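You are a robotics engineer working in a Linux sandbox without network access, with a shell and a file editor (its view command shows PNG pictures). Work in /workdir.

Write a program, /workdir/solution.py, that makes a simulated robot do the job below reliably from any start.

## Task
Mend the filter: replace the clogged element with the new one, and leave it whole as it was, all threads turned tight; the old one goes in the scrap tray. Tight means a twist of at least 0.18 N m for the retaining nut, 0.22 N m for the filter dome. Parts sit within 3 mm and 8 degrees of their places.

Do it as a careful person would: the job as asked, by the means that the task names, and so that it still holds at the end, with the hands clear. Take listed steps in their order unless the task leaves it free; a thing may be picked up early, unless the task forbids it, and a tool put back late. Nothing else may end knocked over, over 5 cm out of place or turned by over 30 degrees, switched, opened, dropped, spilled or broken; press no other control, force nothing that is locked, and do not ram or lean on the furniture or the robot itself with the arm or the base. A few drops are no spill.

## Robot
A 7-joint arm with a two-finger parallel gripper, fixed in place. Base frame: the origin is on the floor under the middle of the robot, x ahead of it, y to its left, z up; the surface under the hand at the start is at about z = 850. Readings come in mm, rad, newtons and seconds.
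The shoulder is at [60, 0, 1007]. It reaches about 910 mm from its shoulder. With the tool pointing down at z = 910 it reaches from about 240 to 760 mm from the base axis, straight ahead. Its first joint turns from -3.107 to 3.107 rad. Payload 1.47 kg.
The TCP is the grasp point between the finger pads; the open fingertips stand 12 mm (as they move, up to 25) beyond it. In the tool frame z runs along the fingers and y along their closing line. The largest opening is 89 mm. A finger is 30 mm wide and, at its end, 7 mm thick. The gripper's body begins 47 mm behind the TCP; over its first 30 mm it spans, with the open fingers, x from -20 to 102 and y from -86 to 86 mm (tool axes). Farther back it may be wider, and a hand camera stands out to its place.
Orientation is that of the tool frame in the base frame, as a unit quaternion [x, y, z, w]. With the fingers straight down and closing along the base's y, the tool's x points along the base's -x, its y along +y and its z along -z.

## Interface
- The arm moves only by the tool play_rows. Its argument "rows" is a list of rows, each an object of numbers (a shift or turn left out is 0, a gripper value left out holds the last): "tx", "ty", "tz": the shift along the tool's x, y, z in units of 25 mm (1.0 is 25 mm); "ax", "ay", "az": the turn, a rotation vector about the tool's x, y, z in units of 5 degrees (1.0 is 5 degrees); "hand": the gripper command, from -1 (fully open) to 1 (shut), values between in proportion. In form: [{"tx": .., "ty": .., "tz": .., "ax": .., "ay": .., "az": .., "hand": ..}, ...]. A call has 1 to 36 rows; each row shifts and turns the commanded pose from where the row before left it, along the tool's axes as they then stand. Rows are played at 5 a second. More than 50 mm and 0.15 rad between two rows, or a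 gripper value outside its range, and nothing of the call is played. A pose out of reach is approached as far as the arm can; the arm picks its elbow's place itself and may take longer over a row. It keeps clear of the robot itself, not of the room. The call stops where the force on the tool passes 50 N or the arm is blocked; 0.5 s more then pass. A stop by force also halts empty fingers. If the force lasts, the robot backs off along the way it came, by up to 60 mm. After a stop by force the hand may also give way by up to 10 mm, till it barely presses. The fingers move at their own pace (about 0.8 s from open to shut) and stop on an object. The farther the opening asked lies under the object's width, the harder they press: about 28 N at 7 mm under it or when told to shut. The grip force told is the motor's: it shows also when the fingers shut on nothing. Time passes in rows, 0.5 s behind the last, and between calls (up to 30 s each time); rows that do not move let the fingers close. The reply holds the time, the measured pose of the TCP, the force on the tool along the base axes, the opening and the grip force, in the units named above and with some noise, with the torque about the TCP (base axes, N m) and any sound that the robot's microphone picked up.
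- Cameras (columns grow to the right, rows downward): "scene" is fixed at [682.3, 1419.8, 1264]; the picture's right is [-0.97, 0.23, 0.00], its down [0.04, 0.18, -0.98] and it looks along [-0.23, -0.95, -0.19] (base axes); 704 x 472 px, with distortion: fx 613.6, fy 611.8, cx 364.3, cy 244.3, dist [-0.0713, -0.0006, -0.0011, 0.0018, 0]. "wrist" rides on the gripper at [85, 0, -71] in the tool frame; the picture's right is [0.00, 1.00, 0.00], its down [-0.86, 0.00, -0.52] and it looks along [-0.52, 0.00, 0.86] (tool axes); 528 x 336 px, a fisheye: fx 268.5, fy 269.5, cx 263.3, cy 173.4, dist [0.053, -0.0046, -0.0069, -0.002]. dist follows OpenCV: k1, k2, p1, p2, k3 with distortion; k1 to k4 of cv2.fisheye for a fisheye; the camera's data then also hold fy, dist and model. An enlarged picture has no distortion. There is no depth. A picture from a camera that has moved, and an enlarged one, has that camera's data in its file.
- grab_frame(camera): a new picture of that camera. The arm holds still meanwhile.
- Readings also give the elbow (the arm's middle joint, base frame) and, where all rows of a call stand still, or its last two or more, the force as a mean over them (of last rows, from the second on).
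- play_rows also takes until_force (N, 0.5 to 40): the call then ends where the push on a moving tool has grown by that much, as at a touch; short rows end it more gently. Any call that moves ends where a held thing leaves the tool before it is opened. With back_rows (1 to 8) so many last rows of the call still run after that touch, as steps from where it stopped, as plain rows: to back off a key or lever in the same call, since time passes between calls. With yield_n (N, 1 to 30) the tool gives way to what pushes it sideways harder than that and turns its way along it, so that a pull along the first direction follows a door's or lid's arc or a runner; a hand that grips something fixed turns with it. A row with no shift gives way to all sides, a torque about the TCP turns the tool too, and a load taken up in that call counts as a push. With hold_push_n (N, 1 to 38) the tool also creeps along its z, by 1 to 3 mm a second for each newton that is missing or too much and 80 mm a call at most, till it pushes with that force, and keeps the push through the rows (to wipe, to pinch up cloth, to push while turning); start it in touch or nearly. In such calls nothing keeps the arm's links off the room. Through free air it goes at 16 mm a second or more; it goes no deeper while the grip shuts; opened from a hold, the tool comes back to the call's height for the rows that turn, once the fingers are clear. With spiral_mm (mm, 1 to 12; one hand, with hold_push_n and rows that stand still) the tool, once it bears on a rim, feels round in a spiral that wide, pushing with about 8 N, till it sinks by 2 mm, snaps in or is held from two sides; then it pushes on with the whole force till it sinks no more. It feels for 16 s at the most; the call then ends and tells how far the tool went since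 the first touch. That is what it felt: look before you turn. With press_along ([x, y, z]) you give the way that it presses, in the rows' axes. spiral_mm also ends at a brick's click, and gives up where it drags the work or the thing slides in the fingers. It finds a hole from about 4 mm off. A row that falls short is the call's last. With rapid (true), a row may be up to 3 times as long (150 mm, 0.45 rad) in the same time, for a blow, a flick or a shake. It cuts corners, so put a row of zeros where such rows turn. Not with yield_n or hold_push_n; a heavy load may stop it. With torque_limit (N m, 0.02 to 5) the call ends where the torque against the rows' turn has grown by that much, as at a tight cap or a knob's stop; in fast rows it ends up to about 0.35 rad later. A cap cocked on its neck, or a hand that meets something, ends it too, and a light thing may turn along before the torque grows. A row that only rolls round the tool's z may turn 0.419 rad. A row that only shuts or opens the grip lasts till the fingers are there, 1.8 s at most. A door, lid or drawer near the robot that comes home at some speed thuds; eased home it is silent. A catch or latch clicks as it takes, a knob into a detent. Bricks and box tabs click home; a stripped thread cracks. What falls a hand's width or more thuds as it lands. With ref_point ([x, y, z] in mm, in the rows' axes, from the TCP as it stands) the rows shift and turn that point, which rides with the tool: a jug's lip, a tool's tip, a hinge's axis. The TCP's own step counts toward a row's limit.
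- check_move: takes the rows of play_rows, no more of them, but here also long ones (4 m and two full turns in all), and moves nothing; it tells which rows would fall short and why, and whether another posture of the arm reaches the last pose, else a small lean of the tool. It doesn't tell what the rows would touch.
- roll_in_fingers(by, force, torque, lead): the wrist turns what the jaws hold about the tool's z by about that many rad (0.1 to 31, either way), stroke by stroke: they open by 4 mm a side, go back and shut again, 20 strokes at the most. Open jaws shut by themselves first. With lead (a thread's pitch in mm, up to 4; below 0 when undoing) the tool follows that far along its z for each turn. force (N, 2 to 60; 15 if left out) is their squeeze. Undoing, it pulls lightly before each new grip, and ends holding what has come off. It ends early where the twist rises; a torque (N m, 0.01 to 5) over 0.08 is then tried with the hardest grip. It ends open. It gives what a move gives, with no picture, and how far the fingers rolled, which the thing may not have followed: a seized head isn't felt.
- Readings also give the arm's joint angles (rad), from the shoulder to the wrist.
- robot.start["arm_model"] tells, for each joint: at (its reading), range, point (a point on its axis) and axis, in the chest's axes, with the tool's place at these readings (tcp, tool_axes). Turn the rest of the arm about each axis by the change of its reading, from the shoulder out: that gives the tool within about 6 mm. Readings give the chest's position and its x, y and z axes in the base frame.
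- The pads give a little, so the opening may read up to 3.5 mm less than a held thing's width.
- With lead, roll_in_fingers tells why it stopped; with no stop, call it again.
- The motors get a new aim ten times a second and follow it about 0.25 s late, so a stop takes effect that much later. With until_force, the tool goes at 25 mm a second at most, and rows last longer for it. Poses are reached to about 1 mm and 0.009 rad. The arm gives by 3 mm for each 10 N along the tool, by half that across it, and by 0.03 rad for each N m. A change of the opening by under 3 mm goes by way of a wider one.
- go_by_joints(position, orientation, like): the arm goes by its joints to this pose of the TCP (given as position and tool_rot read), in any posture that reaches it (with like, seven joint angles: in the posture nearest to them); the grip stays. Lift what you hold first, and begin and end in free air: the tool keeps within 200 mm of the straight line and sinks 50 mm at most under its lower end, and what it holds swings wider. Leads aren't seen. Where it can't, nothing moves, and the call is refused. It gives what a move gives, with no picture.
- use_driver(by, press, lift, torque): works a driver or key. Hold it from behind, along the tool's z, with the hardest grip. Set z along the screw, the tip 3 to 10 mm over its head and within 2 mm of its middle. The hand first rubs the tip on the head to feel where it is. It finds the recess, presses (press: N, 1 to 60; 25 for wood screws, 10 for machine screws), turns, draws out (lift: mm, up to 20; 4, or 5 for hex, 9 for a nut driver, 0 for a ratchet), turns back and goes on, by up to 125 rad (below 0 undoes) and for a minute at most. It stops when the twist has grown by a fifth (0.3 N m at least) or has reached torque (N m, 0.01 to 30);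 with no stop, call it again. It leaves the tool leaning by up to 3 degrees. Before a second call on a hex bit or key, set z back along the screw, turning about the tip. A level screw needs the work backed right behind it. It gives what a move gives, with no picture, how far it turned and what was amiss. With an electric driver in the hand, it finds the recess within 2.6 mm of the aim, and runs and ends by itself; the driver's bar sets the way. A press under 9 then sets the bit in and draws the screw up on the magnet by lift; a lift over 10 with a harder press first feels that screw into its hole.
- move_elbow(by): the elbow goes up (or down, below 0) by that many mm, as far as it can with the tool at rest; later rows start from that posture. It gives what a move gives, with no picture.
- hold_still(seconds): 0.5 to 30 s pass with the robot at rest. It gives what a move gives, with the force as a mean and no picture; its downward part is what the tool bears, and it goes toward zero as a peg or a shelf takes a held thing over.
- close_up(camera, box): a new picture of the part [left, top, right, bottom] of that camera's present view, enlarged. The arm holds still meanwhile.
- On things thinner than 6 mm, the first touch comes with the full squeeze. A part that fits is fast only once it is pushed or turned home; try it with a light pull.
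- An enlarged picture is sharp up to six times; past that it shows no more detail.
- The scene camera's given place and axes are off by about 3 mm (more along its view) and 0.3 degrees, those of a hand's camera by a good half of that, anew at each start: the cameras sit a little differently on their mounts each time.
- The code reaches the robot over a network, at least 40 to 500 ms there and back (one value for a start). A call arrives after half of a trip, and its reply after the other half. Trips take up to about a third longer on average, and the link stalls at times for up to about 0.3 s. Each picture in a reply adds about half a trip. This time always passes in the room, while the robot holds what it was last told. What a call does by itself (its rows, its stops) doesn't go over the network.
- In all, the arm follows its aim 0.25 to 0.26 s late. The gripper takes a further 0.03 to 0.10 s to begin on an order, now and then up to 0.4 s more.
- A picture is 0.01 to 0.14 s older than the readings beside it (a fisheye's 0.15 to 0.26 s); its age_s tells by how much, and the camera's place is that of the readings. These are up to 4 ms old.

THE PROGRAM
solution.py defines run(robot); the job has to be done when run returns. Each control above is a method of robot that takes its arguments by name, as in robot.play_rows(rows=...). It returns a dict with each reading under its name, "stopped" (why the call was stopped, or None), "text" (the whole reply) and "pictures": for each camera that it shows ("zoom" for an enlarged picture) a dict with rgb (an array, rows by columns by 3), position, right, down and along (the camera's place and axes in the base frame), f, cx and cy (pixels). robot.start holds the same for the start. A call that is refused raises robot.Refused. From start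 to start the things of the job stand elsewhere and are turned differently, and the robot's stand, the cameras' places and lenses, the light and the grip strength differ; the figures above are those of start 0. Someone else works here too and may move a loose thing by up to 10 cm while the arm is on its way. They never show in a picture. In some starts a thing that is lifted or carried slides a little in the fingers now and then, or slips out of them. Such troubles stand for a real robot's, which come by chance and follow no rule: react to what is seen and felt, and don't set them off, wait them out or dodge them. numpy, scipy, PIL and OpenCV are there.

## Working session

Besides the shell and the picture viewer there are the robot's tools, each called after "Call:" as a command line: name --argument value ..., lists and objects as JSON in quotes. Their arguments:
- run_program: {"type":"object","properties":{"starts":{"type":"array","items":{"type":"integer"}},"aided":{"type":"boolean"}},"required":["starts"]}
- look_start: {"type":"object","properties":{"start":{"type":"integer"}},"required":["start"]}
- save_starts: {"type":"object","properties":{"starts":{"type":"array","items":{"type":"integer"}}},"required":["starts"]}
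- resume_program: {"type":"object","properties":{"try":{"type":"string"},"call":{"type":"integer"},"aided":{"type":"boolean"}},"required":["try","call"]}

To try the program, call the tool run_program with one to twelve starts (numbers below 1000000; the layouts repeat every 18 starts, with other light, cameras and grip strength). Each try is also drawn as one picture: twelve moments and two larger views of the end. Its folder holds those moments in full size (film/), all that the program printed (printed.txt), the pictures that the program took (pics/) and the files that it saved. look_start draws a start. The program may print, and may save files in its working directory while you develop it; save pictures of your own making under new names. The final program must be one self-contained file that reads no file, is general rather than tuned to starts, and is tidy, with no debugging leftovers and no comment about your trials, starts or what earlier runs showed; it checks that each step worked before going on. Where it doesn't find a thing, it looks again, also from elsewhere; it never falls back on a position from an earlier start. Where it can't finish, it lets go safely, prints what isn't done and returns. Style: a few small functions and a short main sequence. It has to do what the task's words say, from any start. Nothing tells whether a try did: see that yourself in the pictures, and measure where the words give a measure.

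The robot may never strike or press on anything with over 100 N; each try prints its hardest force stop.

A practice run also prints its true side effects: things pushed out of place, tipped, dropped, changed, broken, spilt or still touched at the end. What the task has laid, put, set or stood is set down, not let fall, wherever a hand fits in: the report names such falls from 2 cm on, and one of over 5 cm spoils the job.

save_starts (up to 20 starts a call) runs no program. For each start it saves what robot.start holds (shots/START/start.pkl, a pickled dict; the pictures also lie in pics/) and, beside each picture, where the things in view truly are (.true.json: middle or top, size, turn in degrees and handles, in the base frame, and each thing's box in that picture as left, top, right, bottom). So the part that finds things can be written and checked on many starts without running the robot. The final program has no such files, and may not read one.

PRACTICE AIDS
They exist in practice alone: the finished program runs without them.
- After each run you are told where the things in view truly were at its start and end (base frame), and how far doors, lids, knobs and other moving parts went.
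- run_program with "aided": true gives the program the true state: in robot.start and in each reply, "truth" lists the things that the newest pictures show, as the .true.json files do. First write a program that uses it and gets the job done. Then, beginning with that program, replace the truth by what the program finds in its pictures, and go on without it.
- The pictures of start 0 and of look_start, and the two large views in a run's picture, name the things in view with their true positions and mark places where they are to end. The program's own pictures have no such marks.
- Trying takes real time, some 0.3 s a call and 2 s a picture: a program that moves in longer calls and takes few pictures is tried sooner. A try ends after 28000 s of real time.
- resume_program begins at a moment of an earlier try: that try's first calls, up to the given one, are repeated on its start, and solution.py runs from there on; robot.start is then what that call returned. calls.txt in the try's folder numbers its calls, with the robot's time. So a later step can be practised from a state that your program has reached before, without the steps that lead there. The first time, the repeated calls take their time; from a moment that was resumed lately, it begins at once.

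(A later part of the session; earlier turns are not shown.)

View /workdir/dev/o.png

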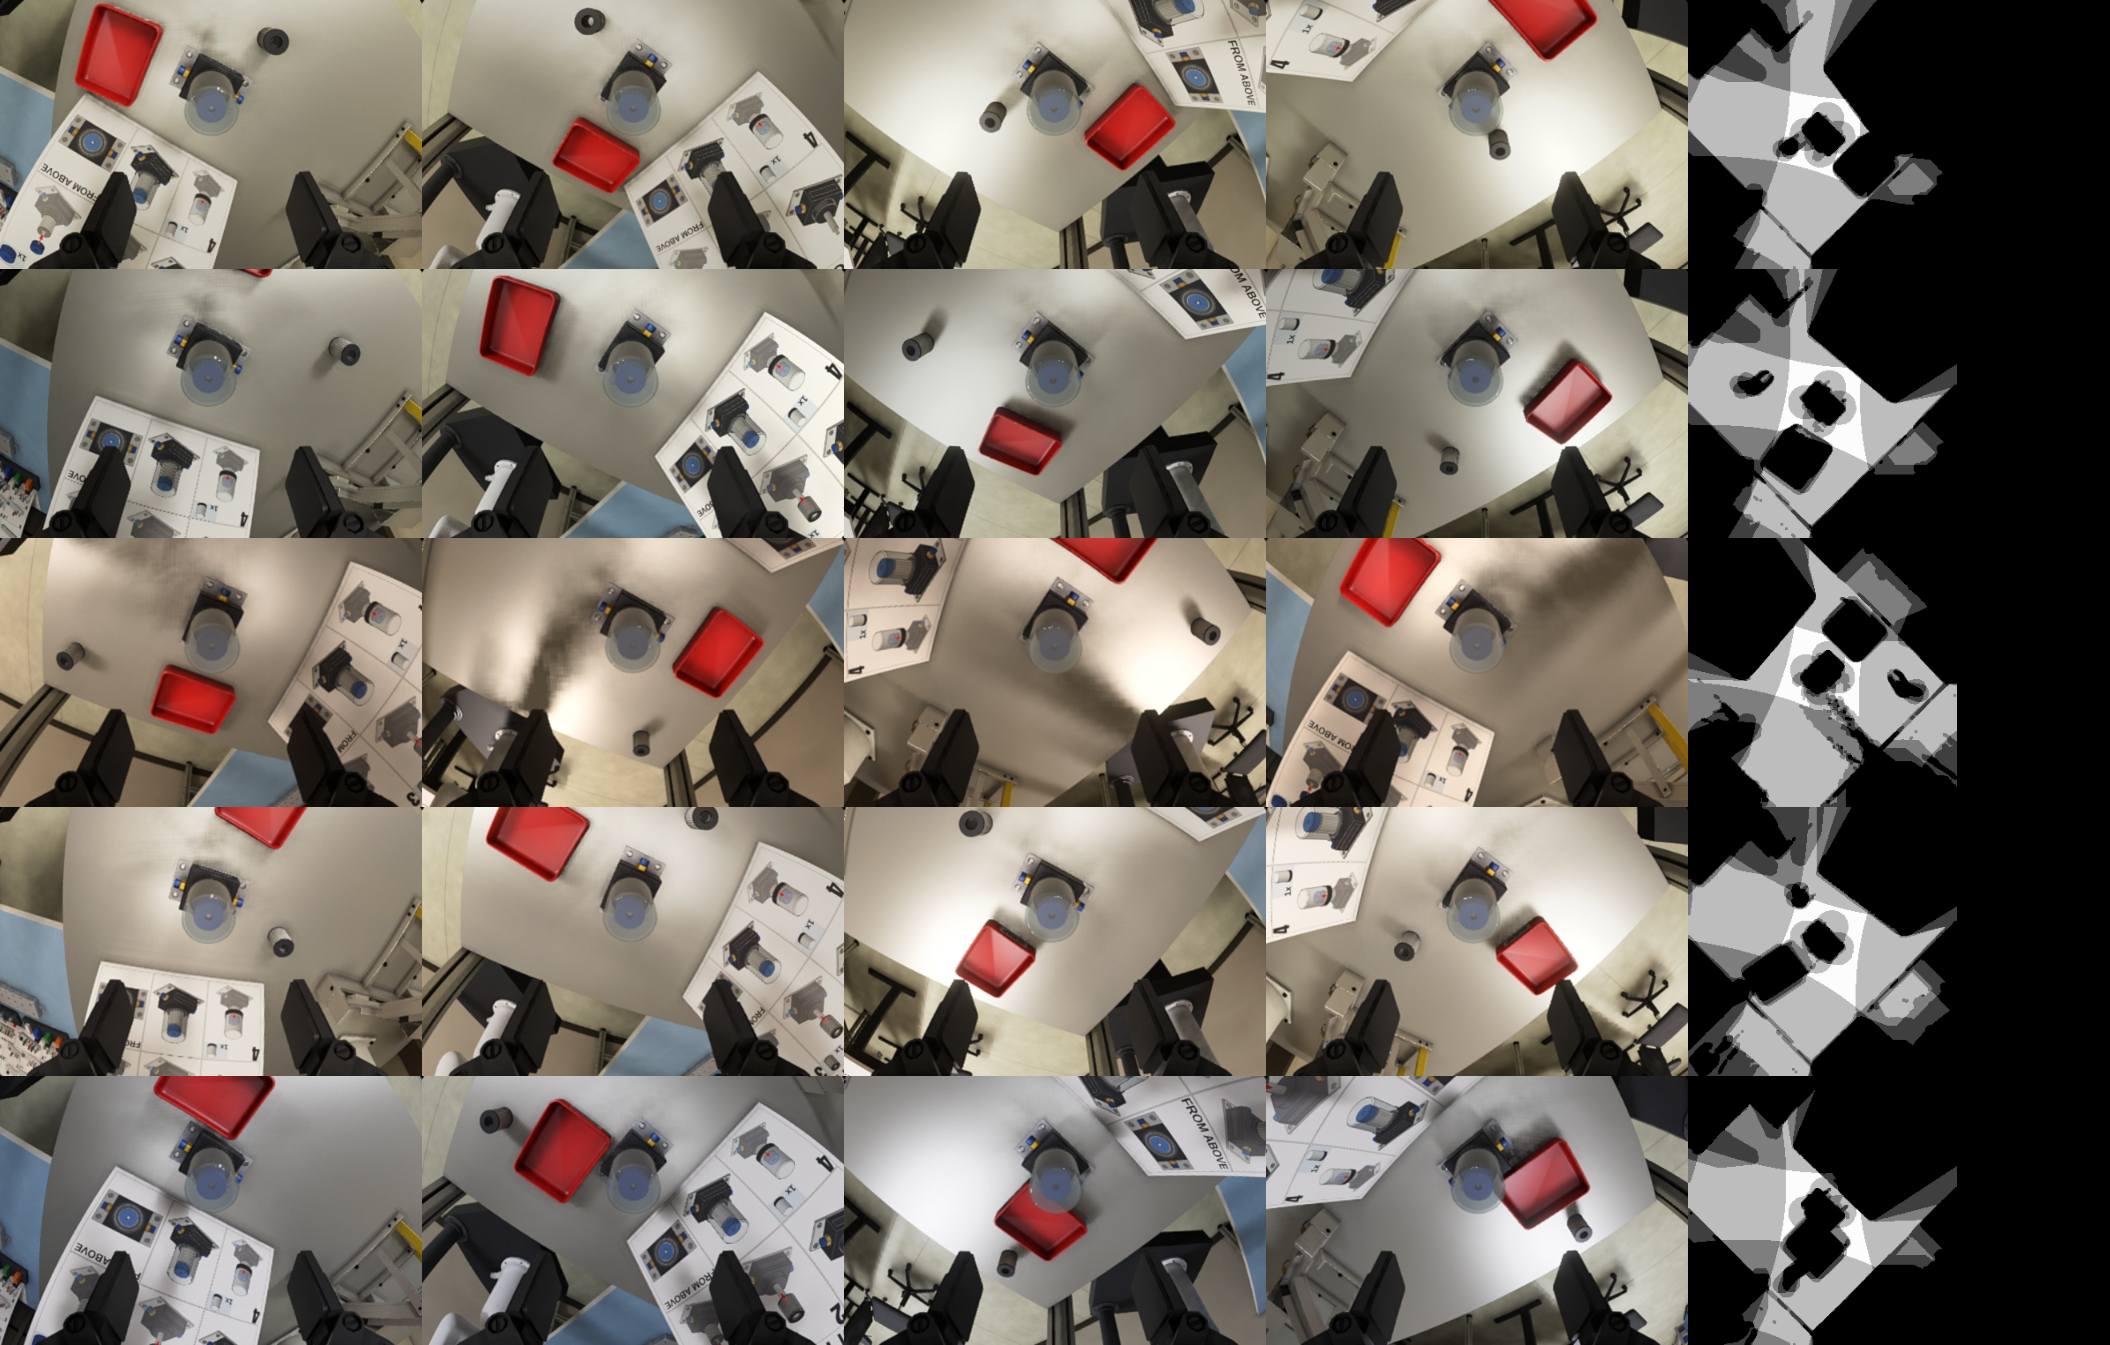

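```bash
cd /workdir/src; cat build.sh; cat a_head.py b_see.py
```

```text
#!/bin/sh
cd /workdir/src
cat a_head.py b_see.py c_arm.py d_move.py e_job.py "$@" > ../solution.py
python -c "import ast;ast.parse(open('/workdir/solution.py').read())" && wc -l ../solution.py
"""Mend the vacuum filter: dome off, nut off, element swapped, nut and dome on again and tight.

Lengths are in mm, angles in rad, twists in N m, places in the robot's base frame.
"""
from collections import namedtuple

import cv2
import numpy as np
from scipy.optimize import least_squares
from scipy.signal import fftconvolve
from scipy.sparse.csgraph import dijkstra
from scipy.spatial.transform import Rotation

BENCH = 850.0
TRAY_RIM = 28.0
STUD_TOP = BENCH + 94
CARRY = BENCH + 112         # a held part's foot passes over the filter at this height
PAD = 16.0                  # the pads' working point lies this far beyond the TCP
STROKE = 1.5 * np.pi
UP = np.array([0.0, 0.0, 1.0])
random = np.random.default_rng(0)

# seat: height of the foot when fitted; hold: height of the pads over the foot;
# rings: circular edges as (radius, height over the foot); play: how far off it may be in the fingers
Part = namedtuple("Part", "name width height seat hold rings play pitch twist")
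DOME = Part("filter dome", 54, 76, BENCH + 34, 40, ((27, 16), (23.6, 15), (26.5, 73)), 1.5, 2.0, 0.36)
NUT = Part("retaining nut", 30, 15, BENCH + 86, 10, ((14.6, 15), (3.4, 15)), 1.2, 1.0, 0.28)
OLD = Part("clogged element", 32, 40, BENCH + 46, 18, ((16, 40), (7.4, 40)), 2.0, 0.0, 0.0)
NEW = OLD._replace(name="new element")


class Failed(Exception):
    """The job cannot go on."""


class Dropped(Exception):
    """The part is not, or no longer, in the fingers."""


def point(xy, z):
    return np.array([xy[0], xy[1], z], float)


def distance(a, b):
    return np.linalg.norm(np.asarray(a)[..., :2] - np.asarray(b)[..., :2], axis=-1)


def grid(centre, reach, step):
    offsets = np.arange(-round(reach / step), round(reach / step) + 1) * step
    return np.dstack(np.meshgrid(centre[0] + offsets, centre[1] + offsets, indexing="ij"))


def peak(xy, score):
    best = np.unravel_index(score.argmax(), score.shape)
    return xy[best], score[best]


def ramp(value, full):
    return np.nan_to_num(np.clip(value / full, 0, 1))


def attitude(yaw, lean=0.0):
    """Fingers down, the camera's side toward yaw, the fingertips swung toward that side by lean."""
    return Rotation.from_euler("ZXY", np.stack(np.broadcast_arrays(yaw, np.pi, lean), -1))


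# ---------------------------------------------------------------- seeing

class View:
    """A picture as log brightness, blueness and redness, with the camera that took it."""

    def __init__(self, picture, correction=np.zeros(6)):
        self.picture = picture
        self.eye = np.array(picture["position"]) + correction[:3]
        self.axes = Rotation.from_rotvec(correction[3:]).apply([picture[k] for k in ("right", "down", "along")])
        smooth = cv2.GaussianBlur(picture["rgb"].astype(np.float32), (0, 0), 0.7)
        r, g, b = cv2.split(np.log(smooth + 12))
        self.tones = np.dstack([(r + g + b) / 3, b - (r + g) / 2, r - (g + b) / 2])
        self.tones[..., 1:] -= np.median(self.tones[..., 1:], (0, 1))

    def pixels(self, points):
        lens = self.picture
        x, y, z = np.moveaxis((points - self.eye) @ self.axes.T, -1, 0)
        off_axis = np.hypot(x, y) + 1e-9
        angle = np.arctan2(off_axis, z)
        k = lens.get("dist", np.zeros(4))
        if lens.get("model") == "fisheye":
            radius = angle * np.polyval([*k[::-1], 1], angle ** 2)
        else:
            radius = np.tan(angle) * np.polyval([k[1], k[0], 1], np.tan(angle) ** 2)
        scale = np.where(angle < 1.1, radius, 99) / off_axis
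        return np.stack([lens["cx"] + lens["f"] * x * scale, lens["cy"] + lens.get("fy", lens["f"]) * y * scale], -1)

    def sample(self, xy, z):
        """The tones at a grid of places at height z; nan outside the picture."""
        uv = self.pixels(np.dstack([xy, np.full(xy.shape[:2], z)])).astype(np.float32)
        return cv2.remap(self.tones, uv[..., 0], uv[..., 1], cv2.INTER_LINEAR, borderValue=(np.nan,) * 3)

    def probe(self, xy):
        """A function that samples (toward the camera, sideways, height) around each place of the grid."""
        front = self.eye[:2] - xy
        front /= np.linalg.norm(front, axis=-1, keepdims=True) + 1e-6
        side = front[..., ::-1] * [-1, 1]
        return lambda *spots: np.array([self.sample(xy + f * front + s * side, BENCH + h) for f, s, h in spots])


def filter_score(view, xy):
    """A blue nut on a dull element on a black block."""
    at = view.probe(xy)
    nut = at((0, -9, 98), (0, 9, 98), (-7, 0, 101), (10, 0, 97)).mean(0)
    beside = np.median(at((0, -22, 98), (0, 22, 98), (-26, 0, 105)), 0)
    body = at((16, -7, 62), (16, 7, 62)).mean(0)
    block = at((26, -12, 40), (26, 12, 40), (32, -16, 22), (32, 16, 22), (32, 0, 18)).mean(0)
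    bench = np.median(at((85, 0, 0), (65, -60, 0), (65, 60, 0)), 0)
    return (ramp((nut - np.maximum(beside, body))[..., 1], 0.3)
            * ramp((bench - block)[..., 0], 0.9) * ramp((body - block)[..., 0], 0.35))


def element_score(view, xy, brown):
    """A black cap on white or brown pleats."""
    at = view.probe(xy)
    cap = at((11.5, 0, 40), (-11.5, 0, 40), (0, 11.5, 40), (0, -11.5, 40)).max(0)
    beside = np.median(at((0, 22, 40), (0, -22, 40), (-22, 0, 40)), 0)
    pleats = at((16, 0, 20), (14, 7, 20), (14, -7, 20)).mean(0)
    redness = ramp(pleats[..., 2] - 0.1, 0.2)
    return (ramp((beside - cap)[..., 0], 0.7) * ramp((pleats - cap)[..., 0], 0.3 if brown else 0.6)
            * (redness if brown else 1 - redness))


def nut_score(view, xy):
    """A blue disc."""
    at = view.probe(xy)
    top = at((10, 0, 15), (-10, 0, 15), (0, 10, 15), (0, -10, 15)).min(0)
    beside = at((0, 21, 15), (0, -21, 15), (-21, 0, 15), (22, 0, 0)).max(0)
    return ramp((top - beside)[..., 1], 0.6)


def dome_score(view, xy):
    """A black collar with the bench showing through its middle."""
    at = view.probe(xy)
    collar = at((28, 0, 8), (20, 19, 8), (20, -19, 8), (3, 26, 12), (3, -26, 12)).max(0)
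    beside = np.median(at((37, 0, 0), (26, 27, 0), (26, -27, 0), (3, 38, 8), (3, -38, 8)), 0)
    middle = at((2, 8, 8), (2, -8, 8)).min(0)
    return ramp((beside - collar)[..., 0], 0.8) * ramp((middle - collar)[..., 0], 0.6)


def part_score(view, xy, part):
    if part.pitch:
        return dome_score(view, xy) if part is DOME else nut_score(view, xy)
    return element_score(view, xy, brown=part is OLD)


def post_score(view, xy, step):
    """An upright 45 mm profile: a dark groove in each face that is seen, and its two outlines."""
    at = view.probe(xy)
    lines = {s: at(*[(0, s, h) for h in range(30, 400, 40)])[..., 0] for s in (-9, -3, 0, 3, 9)}
    seen = np.maximum(np.isfinite(lines[0]).sum(0), 3)
    groove = ramp(np.minimum(lines[-9], lines[9]) - lines[0], 0.6).sum(0) / seen
    edge = ramp(np.abs(lines[-3] - lines[3]), 0.3).sum(0) / seen
    front = (view.eye[:2] - xy) / (distance(view.eye, xy)[..., None] + 1e-6)
    best = 0
    for turn in np.arange(0, np.pi / 2, np.pi / 24):
        normals = np.array([(np.cos(a), np.sin(a)) for a in turn + np.arange(4) * np.pi / 2])
        grooves = weights = outlines = 0
        for n, m in zip(normals, np.roll(normals, 1, 0)):
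            weight = np.clip(front @ n - 0.3, 0, 1)
            grooves += weight * np.roll(groove, -np.round(22 * n / step).astype(int), (0, 1))
            outlines += ((front @ n) * (front @ m) < 0) * np.roll(edge, -np.round(22 * (n + m) / step).astype(int), (0, 1))
            weights += weight
        best = np.maximum(best, grooves / (weights + 1e-6) * outlines / 2)
    return cv2.dilate(best * (distance(view.eye, xy) > 50), np.ones((3, 3)))


def ring_score(view, centre, reach, step, radius, z):
    """How well the picture's edges follow a level circle, for centres on a grid."""
    spokes = grid((0, 0), radius + 2 * step, step) @ [1, 1j]
    ring = np.clip(1 - np.abs(np.abs(spokes) - radius) / step, 0, 1)
    flat = view.sample(grid(centre, (round(reach / step) + len(ring) // 2) * step, step), z)
    dx, dy = np.gradient(cv2.GaussianBlur(flat, (0, 0), 0.35 / step), step, axis=(0, 1))
    slope = np.nan_to_num(dx + 1j * dy)
    power = (np.abs(slope) ** 2).sum(2)
    edges = (slope ** 2).sum(2) / (power + 4e-4) * np.minimum(power / 0.25, 1) ** 0.15
    return fftconvolve(edges, ring / ring.sum() * np.exp(-2j * np.angle(spokes)), "valid").real


def fit_rings(view, part, foot, reach, step=0.2):
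    """The axis of an upright part near foot, and how well it fits, from 0 to 1."""
    scores = [ring_score(view, foot, reach, step, radius, foot[2] + height) for radius, height in part.rings]
    return peak(grid(foot, reach, step), np.mean(scores, 0))


def fit_tray(views, near, reach):
    """The middle of the red tray, or None."""
    xy = grid(near, reach, 2.0)
    red = np.mean([view.sample(xy, BENCH + TRAY_RIM)[..., 2] > 0.7 for view in views], 0) > 0.5
    outlines, _ = cv2.findContours(red.astype(np.uint8), cv2.RETR_EXTERNAL, cv2.CHAIN_APPROX_SIMPLE)
    for outline in sorted(outlines, key=cv2.contourArea, reverse=True)[:1]:
        (column, row), sides, _ = cv2.minAreaRect(outline)
        if 40 < min(sides) and max(sides) < 72:
            return xy[round(row), round(column)]


def bare_bench(view, xy, centre):
    """The cells of the grid that belong to the featureless surface around centre."""
    flat = view.sample(xy, BENCH)
    slope = np.linalg.norm(np.gradient(flat, axis=(0, 1)), axis=(0, -1))
    smooth = (slope < 0.045) & (flat[..., 0] > np.nanmedian(flat[..., 0]) - 0.9)
    _, labels = cv2.connectedComponents(cv2.erode(smooth.astype(np.uint8), np.ones((3, 3))), connectivity=4)
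    sizes = np.bincount(labels[distance(xy, centre) < 150], minlength=labels.max() + 1)
    return (labels > 0) & (sizes[labels] > 0.25 * sizes[1:].max(initial=0))
```

```bash
cd /workdir/src; cat c_arm.py d_move.py
```

```text
# ---------------------------------------------------------------- the arm's shape

class Body:
    """Kinematics from the robot's own model, and spheres that cover forearm and hand."""

    # (joint, along its axis, radius) and (x, y, z in the tool frame, radius)
    LINKS = np.array([(3, 0, 55), (3, -45, 55), (5, -35, 48)] + [(4, -s, 46) for s in range(0, 301, 30)])
    HAND = np.array([(0, 0, -200, 48), (0, 0, -150, 48), (0, 0, -100, 46), (-48, 0, -90, 28), (50, 0, -95, 18),
                     (85, 0, -71, 28), (0, 38, -62, 28), (0, -38, -62, 28), (0, 45, -35, 22), (0, -45, -35, 22),
                     (0, 22, 2, 18), (0, -22, 2, 18)])

    def __init__(self, start):
        model, chest = start["arm_model"], np.array(start["chest position"])
        self.at = np.array(model["at"])
        self.limits = np.array(model["range"]).T * 0.98
        self.pivots = np.array(model["point"] + [model["tcp"]]) + chest
        self.axes = np.array(model["axis"]) / np.linalg.norm(model["axis"], axis=1, keepdims=True)
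        self.tool = np.array(model["tool_axes"]).T
        self.shoulder = self.pivots[0]

    def forward(self, q):
        """For postures (..., 7): the joints' points followed by the TCP, their axes, the tool's frame."""
        turns = Rotation.from_rotvec(((q - self.at)[..., None] * self.axes).reshape(-1, 3)).as_matrix()
        turns = turns.reshape(q.shape + (3, 3))
        frame = np.broadcast_to(np.eye(3), q.shape[:-1] + (3, 3))
        points, axes = [np.broadcast_to(self.shoulder, q.shape[:-1] + (3,))], []
        for i in range(7):
            frame = frame @ turns[..., i, :, :]
            axes.append(frame @ self.axes[i])
            points.append(points[-1] + frame @ (self.pivots[i + 1] - self.pivots[i]))
        return np.stack(points, -2), np.stack(axes, -2), frame @ self.tool

    def swivel(self, points):
        """How far the elbow is swung to the left of the upright plane through shoulder and wrist."""
        out = points[..., 5, :] - self.shoulder
        left = np.cross(UP, out)
        above = np.cross(out, left) / np.linalg.norm(out, axis=-1, keepdims=True)
        elbow = points[..., 3, :] - self.shoulder
        return np.arctan2((elbow * left).sum(-1), (elbow * above).sum(-1))

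    def bearing(self, place):
        return np.arctan2(place[..., 1] - self.shoulder[1], place[..., 0] - self.shoulder[0])

    def inverse(self, places, frames, swivels, q=None):
        """Postures for n tool poses and elbow swivels, and which of them are well within reach."""
        if q is None:
            roll = self.bearing(places) - np.arctan2(frames[:, 1, 0], frames[:, 0, 0])
            q = np.stack(np.broadcast_arrays(self.bearing(places) + swivels, 0.5, -1.5 * swivels, 1.3, 0, 1.2,
                                             (roll + np.pi) % (2 * np.pi) - np.pi), -1)
        for _ in range(16):
            points, _, tool = self.forward(q[:, None] + 1e-5 * np.eye(8, 7, -1))
            miss = np.concatenate([(points[..., 7, :] - places[:, None]) / 300,
                                   (tool - frames[:, None]).reshape(len(q), 8, 9),
                                   (self.swivel(points) - swivels[:, None])[..., None]], -1)
            slope = (miss[:, 1:] - miss[:, :1]) / 1e-5
            step = np.linalg.solve(slope @ slope.swapaxes(1, 2) + 1e-4 * np.eye(7), slope @ miss[:, 0, :, None])[..., 0]
            q = np.clip(q - step / np.maximum(1, np.abs(step).max(1, keepdims=True) / 0.5), *self.limits)
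        return q, (np.abs(miss[:, 0]).max(1) < 1e-3) & (q[:, 3] < 2.35)

    def rooms(self, q, obstacles):
        """Gaps between each sphere and the nearest of some upright cylinders (x, y, radius, top)."""
        points, axes, tool = self.forward(q)
        joint = self.LINKS[:, 0]
        centres = np.concatenate([points[..., joint, :] + axes[..., joint, :] * self.LINKS[:, 1:2],
                                  points[..., 7:, :] + self.HAND[:, :3] @ tool.swapaxes(-1, -2)], -2)[..., None, :]
        obstacles = np.reshape(obstacles, (-1, 4))
        aside, above = distance(centres, obstacles) - obstacles[:, 2], centres[..., 2] - obstacles[:, 3]
        gaps = np.where((aside > 0) & (above > 0), np.hypot(aside, above), np.maximum(aside, above))
        return gaps.min(-1, initial=500) - np.r_[self.LINKS[:, 2], self.HAND[:, 3]]

    def ease(self, q, post):
        """Postures that lead straight away from the post until there is room."""
        path = [q]
        while self.rooms(path[-1], post).min() < 20 and len(path) < 40:
            crowding = np.exp(-self.rooms(path[-1] + 1e-3 * np.eye(8, 7, -1), post) / 8).sum(1)
            slope = crowding[1:] - crowding[0]
            path.append(np.clip(path[-1] - 0.015 * slope / np.linalg.norm(slope), *self.limits))
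        return path[:0:-8][::-1]

    def legs(self, starts, ends, post):
        """For straight moves in joint space: the least room to the post, the lowest TCP, the most lean."""
        count = int(np.abs(ends - starts).max() / 0.12) + 8
        q = np.linspace(starts, ends, count)
        points, _, tool = self.forward(q)
        return self.rooms(q, post).min((0, -1)), points[..., 7, 2].min(0), np.arccos(-tool[..., 2, 2].max(0) * 0.999)

    def stations(self, q, toward, count):
        """Random postures of the same kind as q, high above the bench, between q and a bearing."""
        start = self.bearing(self.forward(q)[0][7])
        bearing = start + random.random(count) * (toward - start) + random.normal(0, 0.35, count)
        out = np.stack([np.cos(bearing), np.sin(bearing), 0 * bearing], -1) * random.triangular(160, 180, 480, (count, 1))
        places = point(self.shoulder, BENCH + 340) + out + random.uniform(0, 80, (count, 1)) * UP
        frames = attitude(bearing + random.uniform(-2.8, 2.8, count)).as_matrix()
        seeds = q + np.outer(bearing - start, np.eye(7)[0])
        postures, reached = self.inverse(places, frames, random.normal(0, 0.3, count), seeds)
        return postures[reached]

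    def route(self, q0, q1, post):
        """Postures that lead from q0 to q1 without nearing the post or sinking, or None."""
        ends = np.array([q0, q1])
        tcp = self.forward(ends)[0][:, 7]
        needed, floor = min(self.rooms(ends, post).min() - 3, 30), tcp[:, 2].min() - 10
        room, lowest, _ = self.legs(q0, q1, post)
        if room > needed and lowest > floor:
            return [q1]
        for _ in range(4):
            nodes = np.vstack([ends, np.linspace(q0, q1, 30) + random.normal(0, 0.15, (30, 7)),
                               self.stations(q0, self.bearing(tcp[1]), 90), self.stations(q1, self.bearing(tcp[0]), 90)])
            nodes = np.clip(nodes, *self.limits)
            length = np.linalg.norm(nodes[:, None] - nodes, axis=-1)
            linked = (length.argsort().argsort() < 12) | (random.random(length.shape) < 0.04)
            linked[:2] = True
            i, j = np.nonzero(np.triu(linked | linked.T, 1))
            room, lowest, lean = self.legs(nodes[i], nodes[j], post)
            costs = np.zeros_like(length)
            costs[i, j] = ((room > min(needed, 15)) & (lowest > floor)) * (0.3 + length[i, j] + lean + np.clip(35 - room, 0, None) / 10)
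            _, after = dijkstra(costs, directed=False, indices=1, return_predecessors=True)
            path = [0]
            while after[path[-1]] >= 0:
                path.append(after[path[-1]])
            if path[-1] == 1:
                return list(nodes[path[1:]])


# ---------------------------------------------------------------- moving

class Arm:
    """The robot, with what it holds and the post that it has to keep off."""

    def __init__(self, robot):
        self.robot, self.reply, self.body = robot, robot.start, Body(robot.start)
        self.post = []
        self.hand = -1.0
        self.held = None
        self.mount = np.zeros(6)        # error of the hand camera's place and aim, in the tool frame
        self.first = self.position, self.rotation, View(robot.start["pictures"]["wrist"])

    @property
    def position(self):
        return np.array(self.reply["position"])

    @property
    def rotation(self):
        return Rotation.from_quat(self.reply["tool_rot"])

    @property
    def posture(self):
        return np.array(self.reply["joint angles"])

    @property
    def pads(self):
        return self.position + self.rotation.apply(PAD * UP)

    def look(self, at=None, radius=40):
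        """A view from the hand camera: all of it, or enlarged around a point."""
        if at is None:
            picture = self.robot.grab_frame(camera="wrist")["pictures"]["wrist"]
        else:
            position, rotation, view = self.first
            at = position + (rotation * self.rotation.inv()).apply(at - self.position)
            half = min(int(radius * view.picture["f"] / np.linalg.norm(at - view.eye)), 160)
            u, v = np.clip(view.pixels(at), half, np.array(view.tones.shape[1::-1]) - half).astype(int).tolist()
            picture = self.robot.close_up(camera="wrist", box=[u - half, v - half, u + half, v + half])["pictures"]["zoom"]
        return View(picture, self.rotation.apply(self.mount.reshape(2, 3)).ravel())

    def heed(self, reply):
        """Take in a reply; tell whether a touch or a twist ended the call."""
        self.reply, why = reply, reply["stopped"] or ""
        if self.held and ("left the tool" in why or reply["opening"] < self.held.width - 8):
            part, self.held = self.held, None
            raise Dropped(f"the {part.name} slipped out")
        if "blocked" in why:
            raise Failed(why)
        return bool(why)

    def play(self, rows, **options):
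        return self.heed(self.robot.play_rows(rows=[dict(row, hand=self.hand) for row in rows], **options))

    def glide(self, pads, rotation=None, step=15.0, **options):
        """Move the pads' working point in a straight line."""
        start, rotation = self.rotation, self.rotation if rotation is None else rotation
        shift = pads - rotation.apply(PAD * UP) - self.position
        turn = (start.inv() * rotation).as_rotvec()
        count = int(np.clip(np.ceil(max(np.linalg.norm(shift) / step, np.linalg.norm(turn) / 0.1)), 1, 35))
        rows = [np.r_[(start * Rotation.from_rotvec(turn * i / count)).inv().apply(shift) / 25, np.degrees(turn) / 5]
                for i in range(count)]
        names = "tx", "ty", "tz", "ax", "ay", "az"
        return self.play([dict(zip(names, (row / count).tolist())) for row in rows] + [{}], **options)

    def settle(self, pads, rotation, within=0.6):
        """Work off what the last move left, in free air."""
        for _ in range(4):
            miss = (self.pads - pads) * [1, 1, 0.6]
            if np.linalg.norm(miss) < within and (self.rotation * rotation.inv()).magnitude() < 0.01:
                return
            self.glide(pads, rotation)

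    def feel(self, pads, rotation, step=2.0):
        """Go gently toward a place; tell whether something is in the way."""
        for _ in range(6):
            before = self.position
            if not self.glide(pads, rotation, step, until_force=4):
                return False
            if np.linalg.norm(self.position - before) < 1.0:
                break
        return True

    def rise(self, z):
        if self.pads[2] < z - 3:
            self.glide(point(self.pads, z))

    def roll(self, angle, push=0.0, step=0.4, **options):
        """Turn about the tool's axis, clockwise from above, after a push along it."""
        count = int(np.ceil(abs(angle) / step))
        rows = [{"tz": push / 25}] * bool(push) + [{"az": float(np.degrees(angle) / 5 / count)}] * count
        return self.play(rows + [{}], **options)

    def weigh(self):
        """The mean upward force on the tool."""
        self.play([{}] * 3)
        return self.reply.get("mean force", self.reply["force"])[2]

    def open(self, width):
        self.held, self.hand = None, float(np.clip(1 - 2 * width / 89, -1, 1))
        for _ in range(3):
            self.play([{}])
            if abs(self.reply["opening"] - width) < 4:
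                return

    def grip(self, part):
        self.hand = 1.0
        self.play([{}])
        if abs(self.reply["opening"] - part.width) > 5:
            raise Dropped(f"the fingers missed the {part.name}")
        self.held = part

    def jump(self, q):
        """Go straight to a posture, by the joints."""
        hops = int(np.abs(q - self.posture)[:6].max() / 1.2) + 1
        for step in np.linspace(self.posture, q, hops + 1)[1:]:
            points, _, tool = self.body.forward(step)
            if self.heed(self.robot.go_by_joints(position=points[7].tolist(), like=step.tolist(),
                                                 orientation=Rotation.from_matrix(tool).as_quat().tolist())):
                raise Failed(self.reply["stopped"])

    def go(self, q):
        """Go to a posture, round the post where need be."""
        for _ in range(4):
            try:
                for step in self.body.ease(self.posture, self.post):
                    self.jump(step)
                route = self.body.route(self.posture, q, self.post)
                for step in route or []:
                    self.jump(step)
                if route:
                    return
            except self.robot.Refused:
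                pass
        raise Failed("there is no clear way past the post")

    def ways(self, places, leans=(0.0,), turns=np.linspace(-2.75, 2.75, 15), things=()):
        """Attitudes, each with its first posture, that bring the pads to all the places; the roomiest first."""
        places, found = np.atleast_2d(places), []
        turn, swivel = (a.ravel() for a in np.meshgrid(turns, [0, -0.35, 0.35, -0.7, 0.7, -1.1, 1.1]))
        for lean in leans:
            rotations = attitude(self.body.bearing(places[0]) + turn, lean)
            solved = [self.body.inverse(place - rotations.apply(PAD * UP), rotations.as_matrix(), swivel) for place in places]
            q, reached = np.array([s[0] for s in solved]), np.all([s[1] for s in solved], 0)
            to_post = self.body.rooms(q, self.post).min((0, 2))
            to_things = self.body.rooms(q[-1], things).min(1)
            merit = (3 * np.minimum(to_things, 15) + np.minimum(to_post, 35) + 0.5 * np.minimum(to_post, 100)
                     - 80 * abs(lean) - 15 * np.abs(swivel) - 3 * np.abs(q[0] - self.posture).sum(1))
            found += [(merit[i], turn[i], rotations[i], q[0, i]) for i in np.flatnonzero(reached & (to_post > 10))]
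            if any(way[0] > 70 for way in found):
                break
        best = []
        for way in sorted(found, key=lambda way: -way[0]):
            if all(abs(way[1] - other[1]) > 0.7 for other in best):
                best.append(way)
        if not best:
            raise Failed(f"no posture reaches {places[-1].round()}")
        return [way[2:] for way in best]
```

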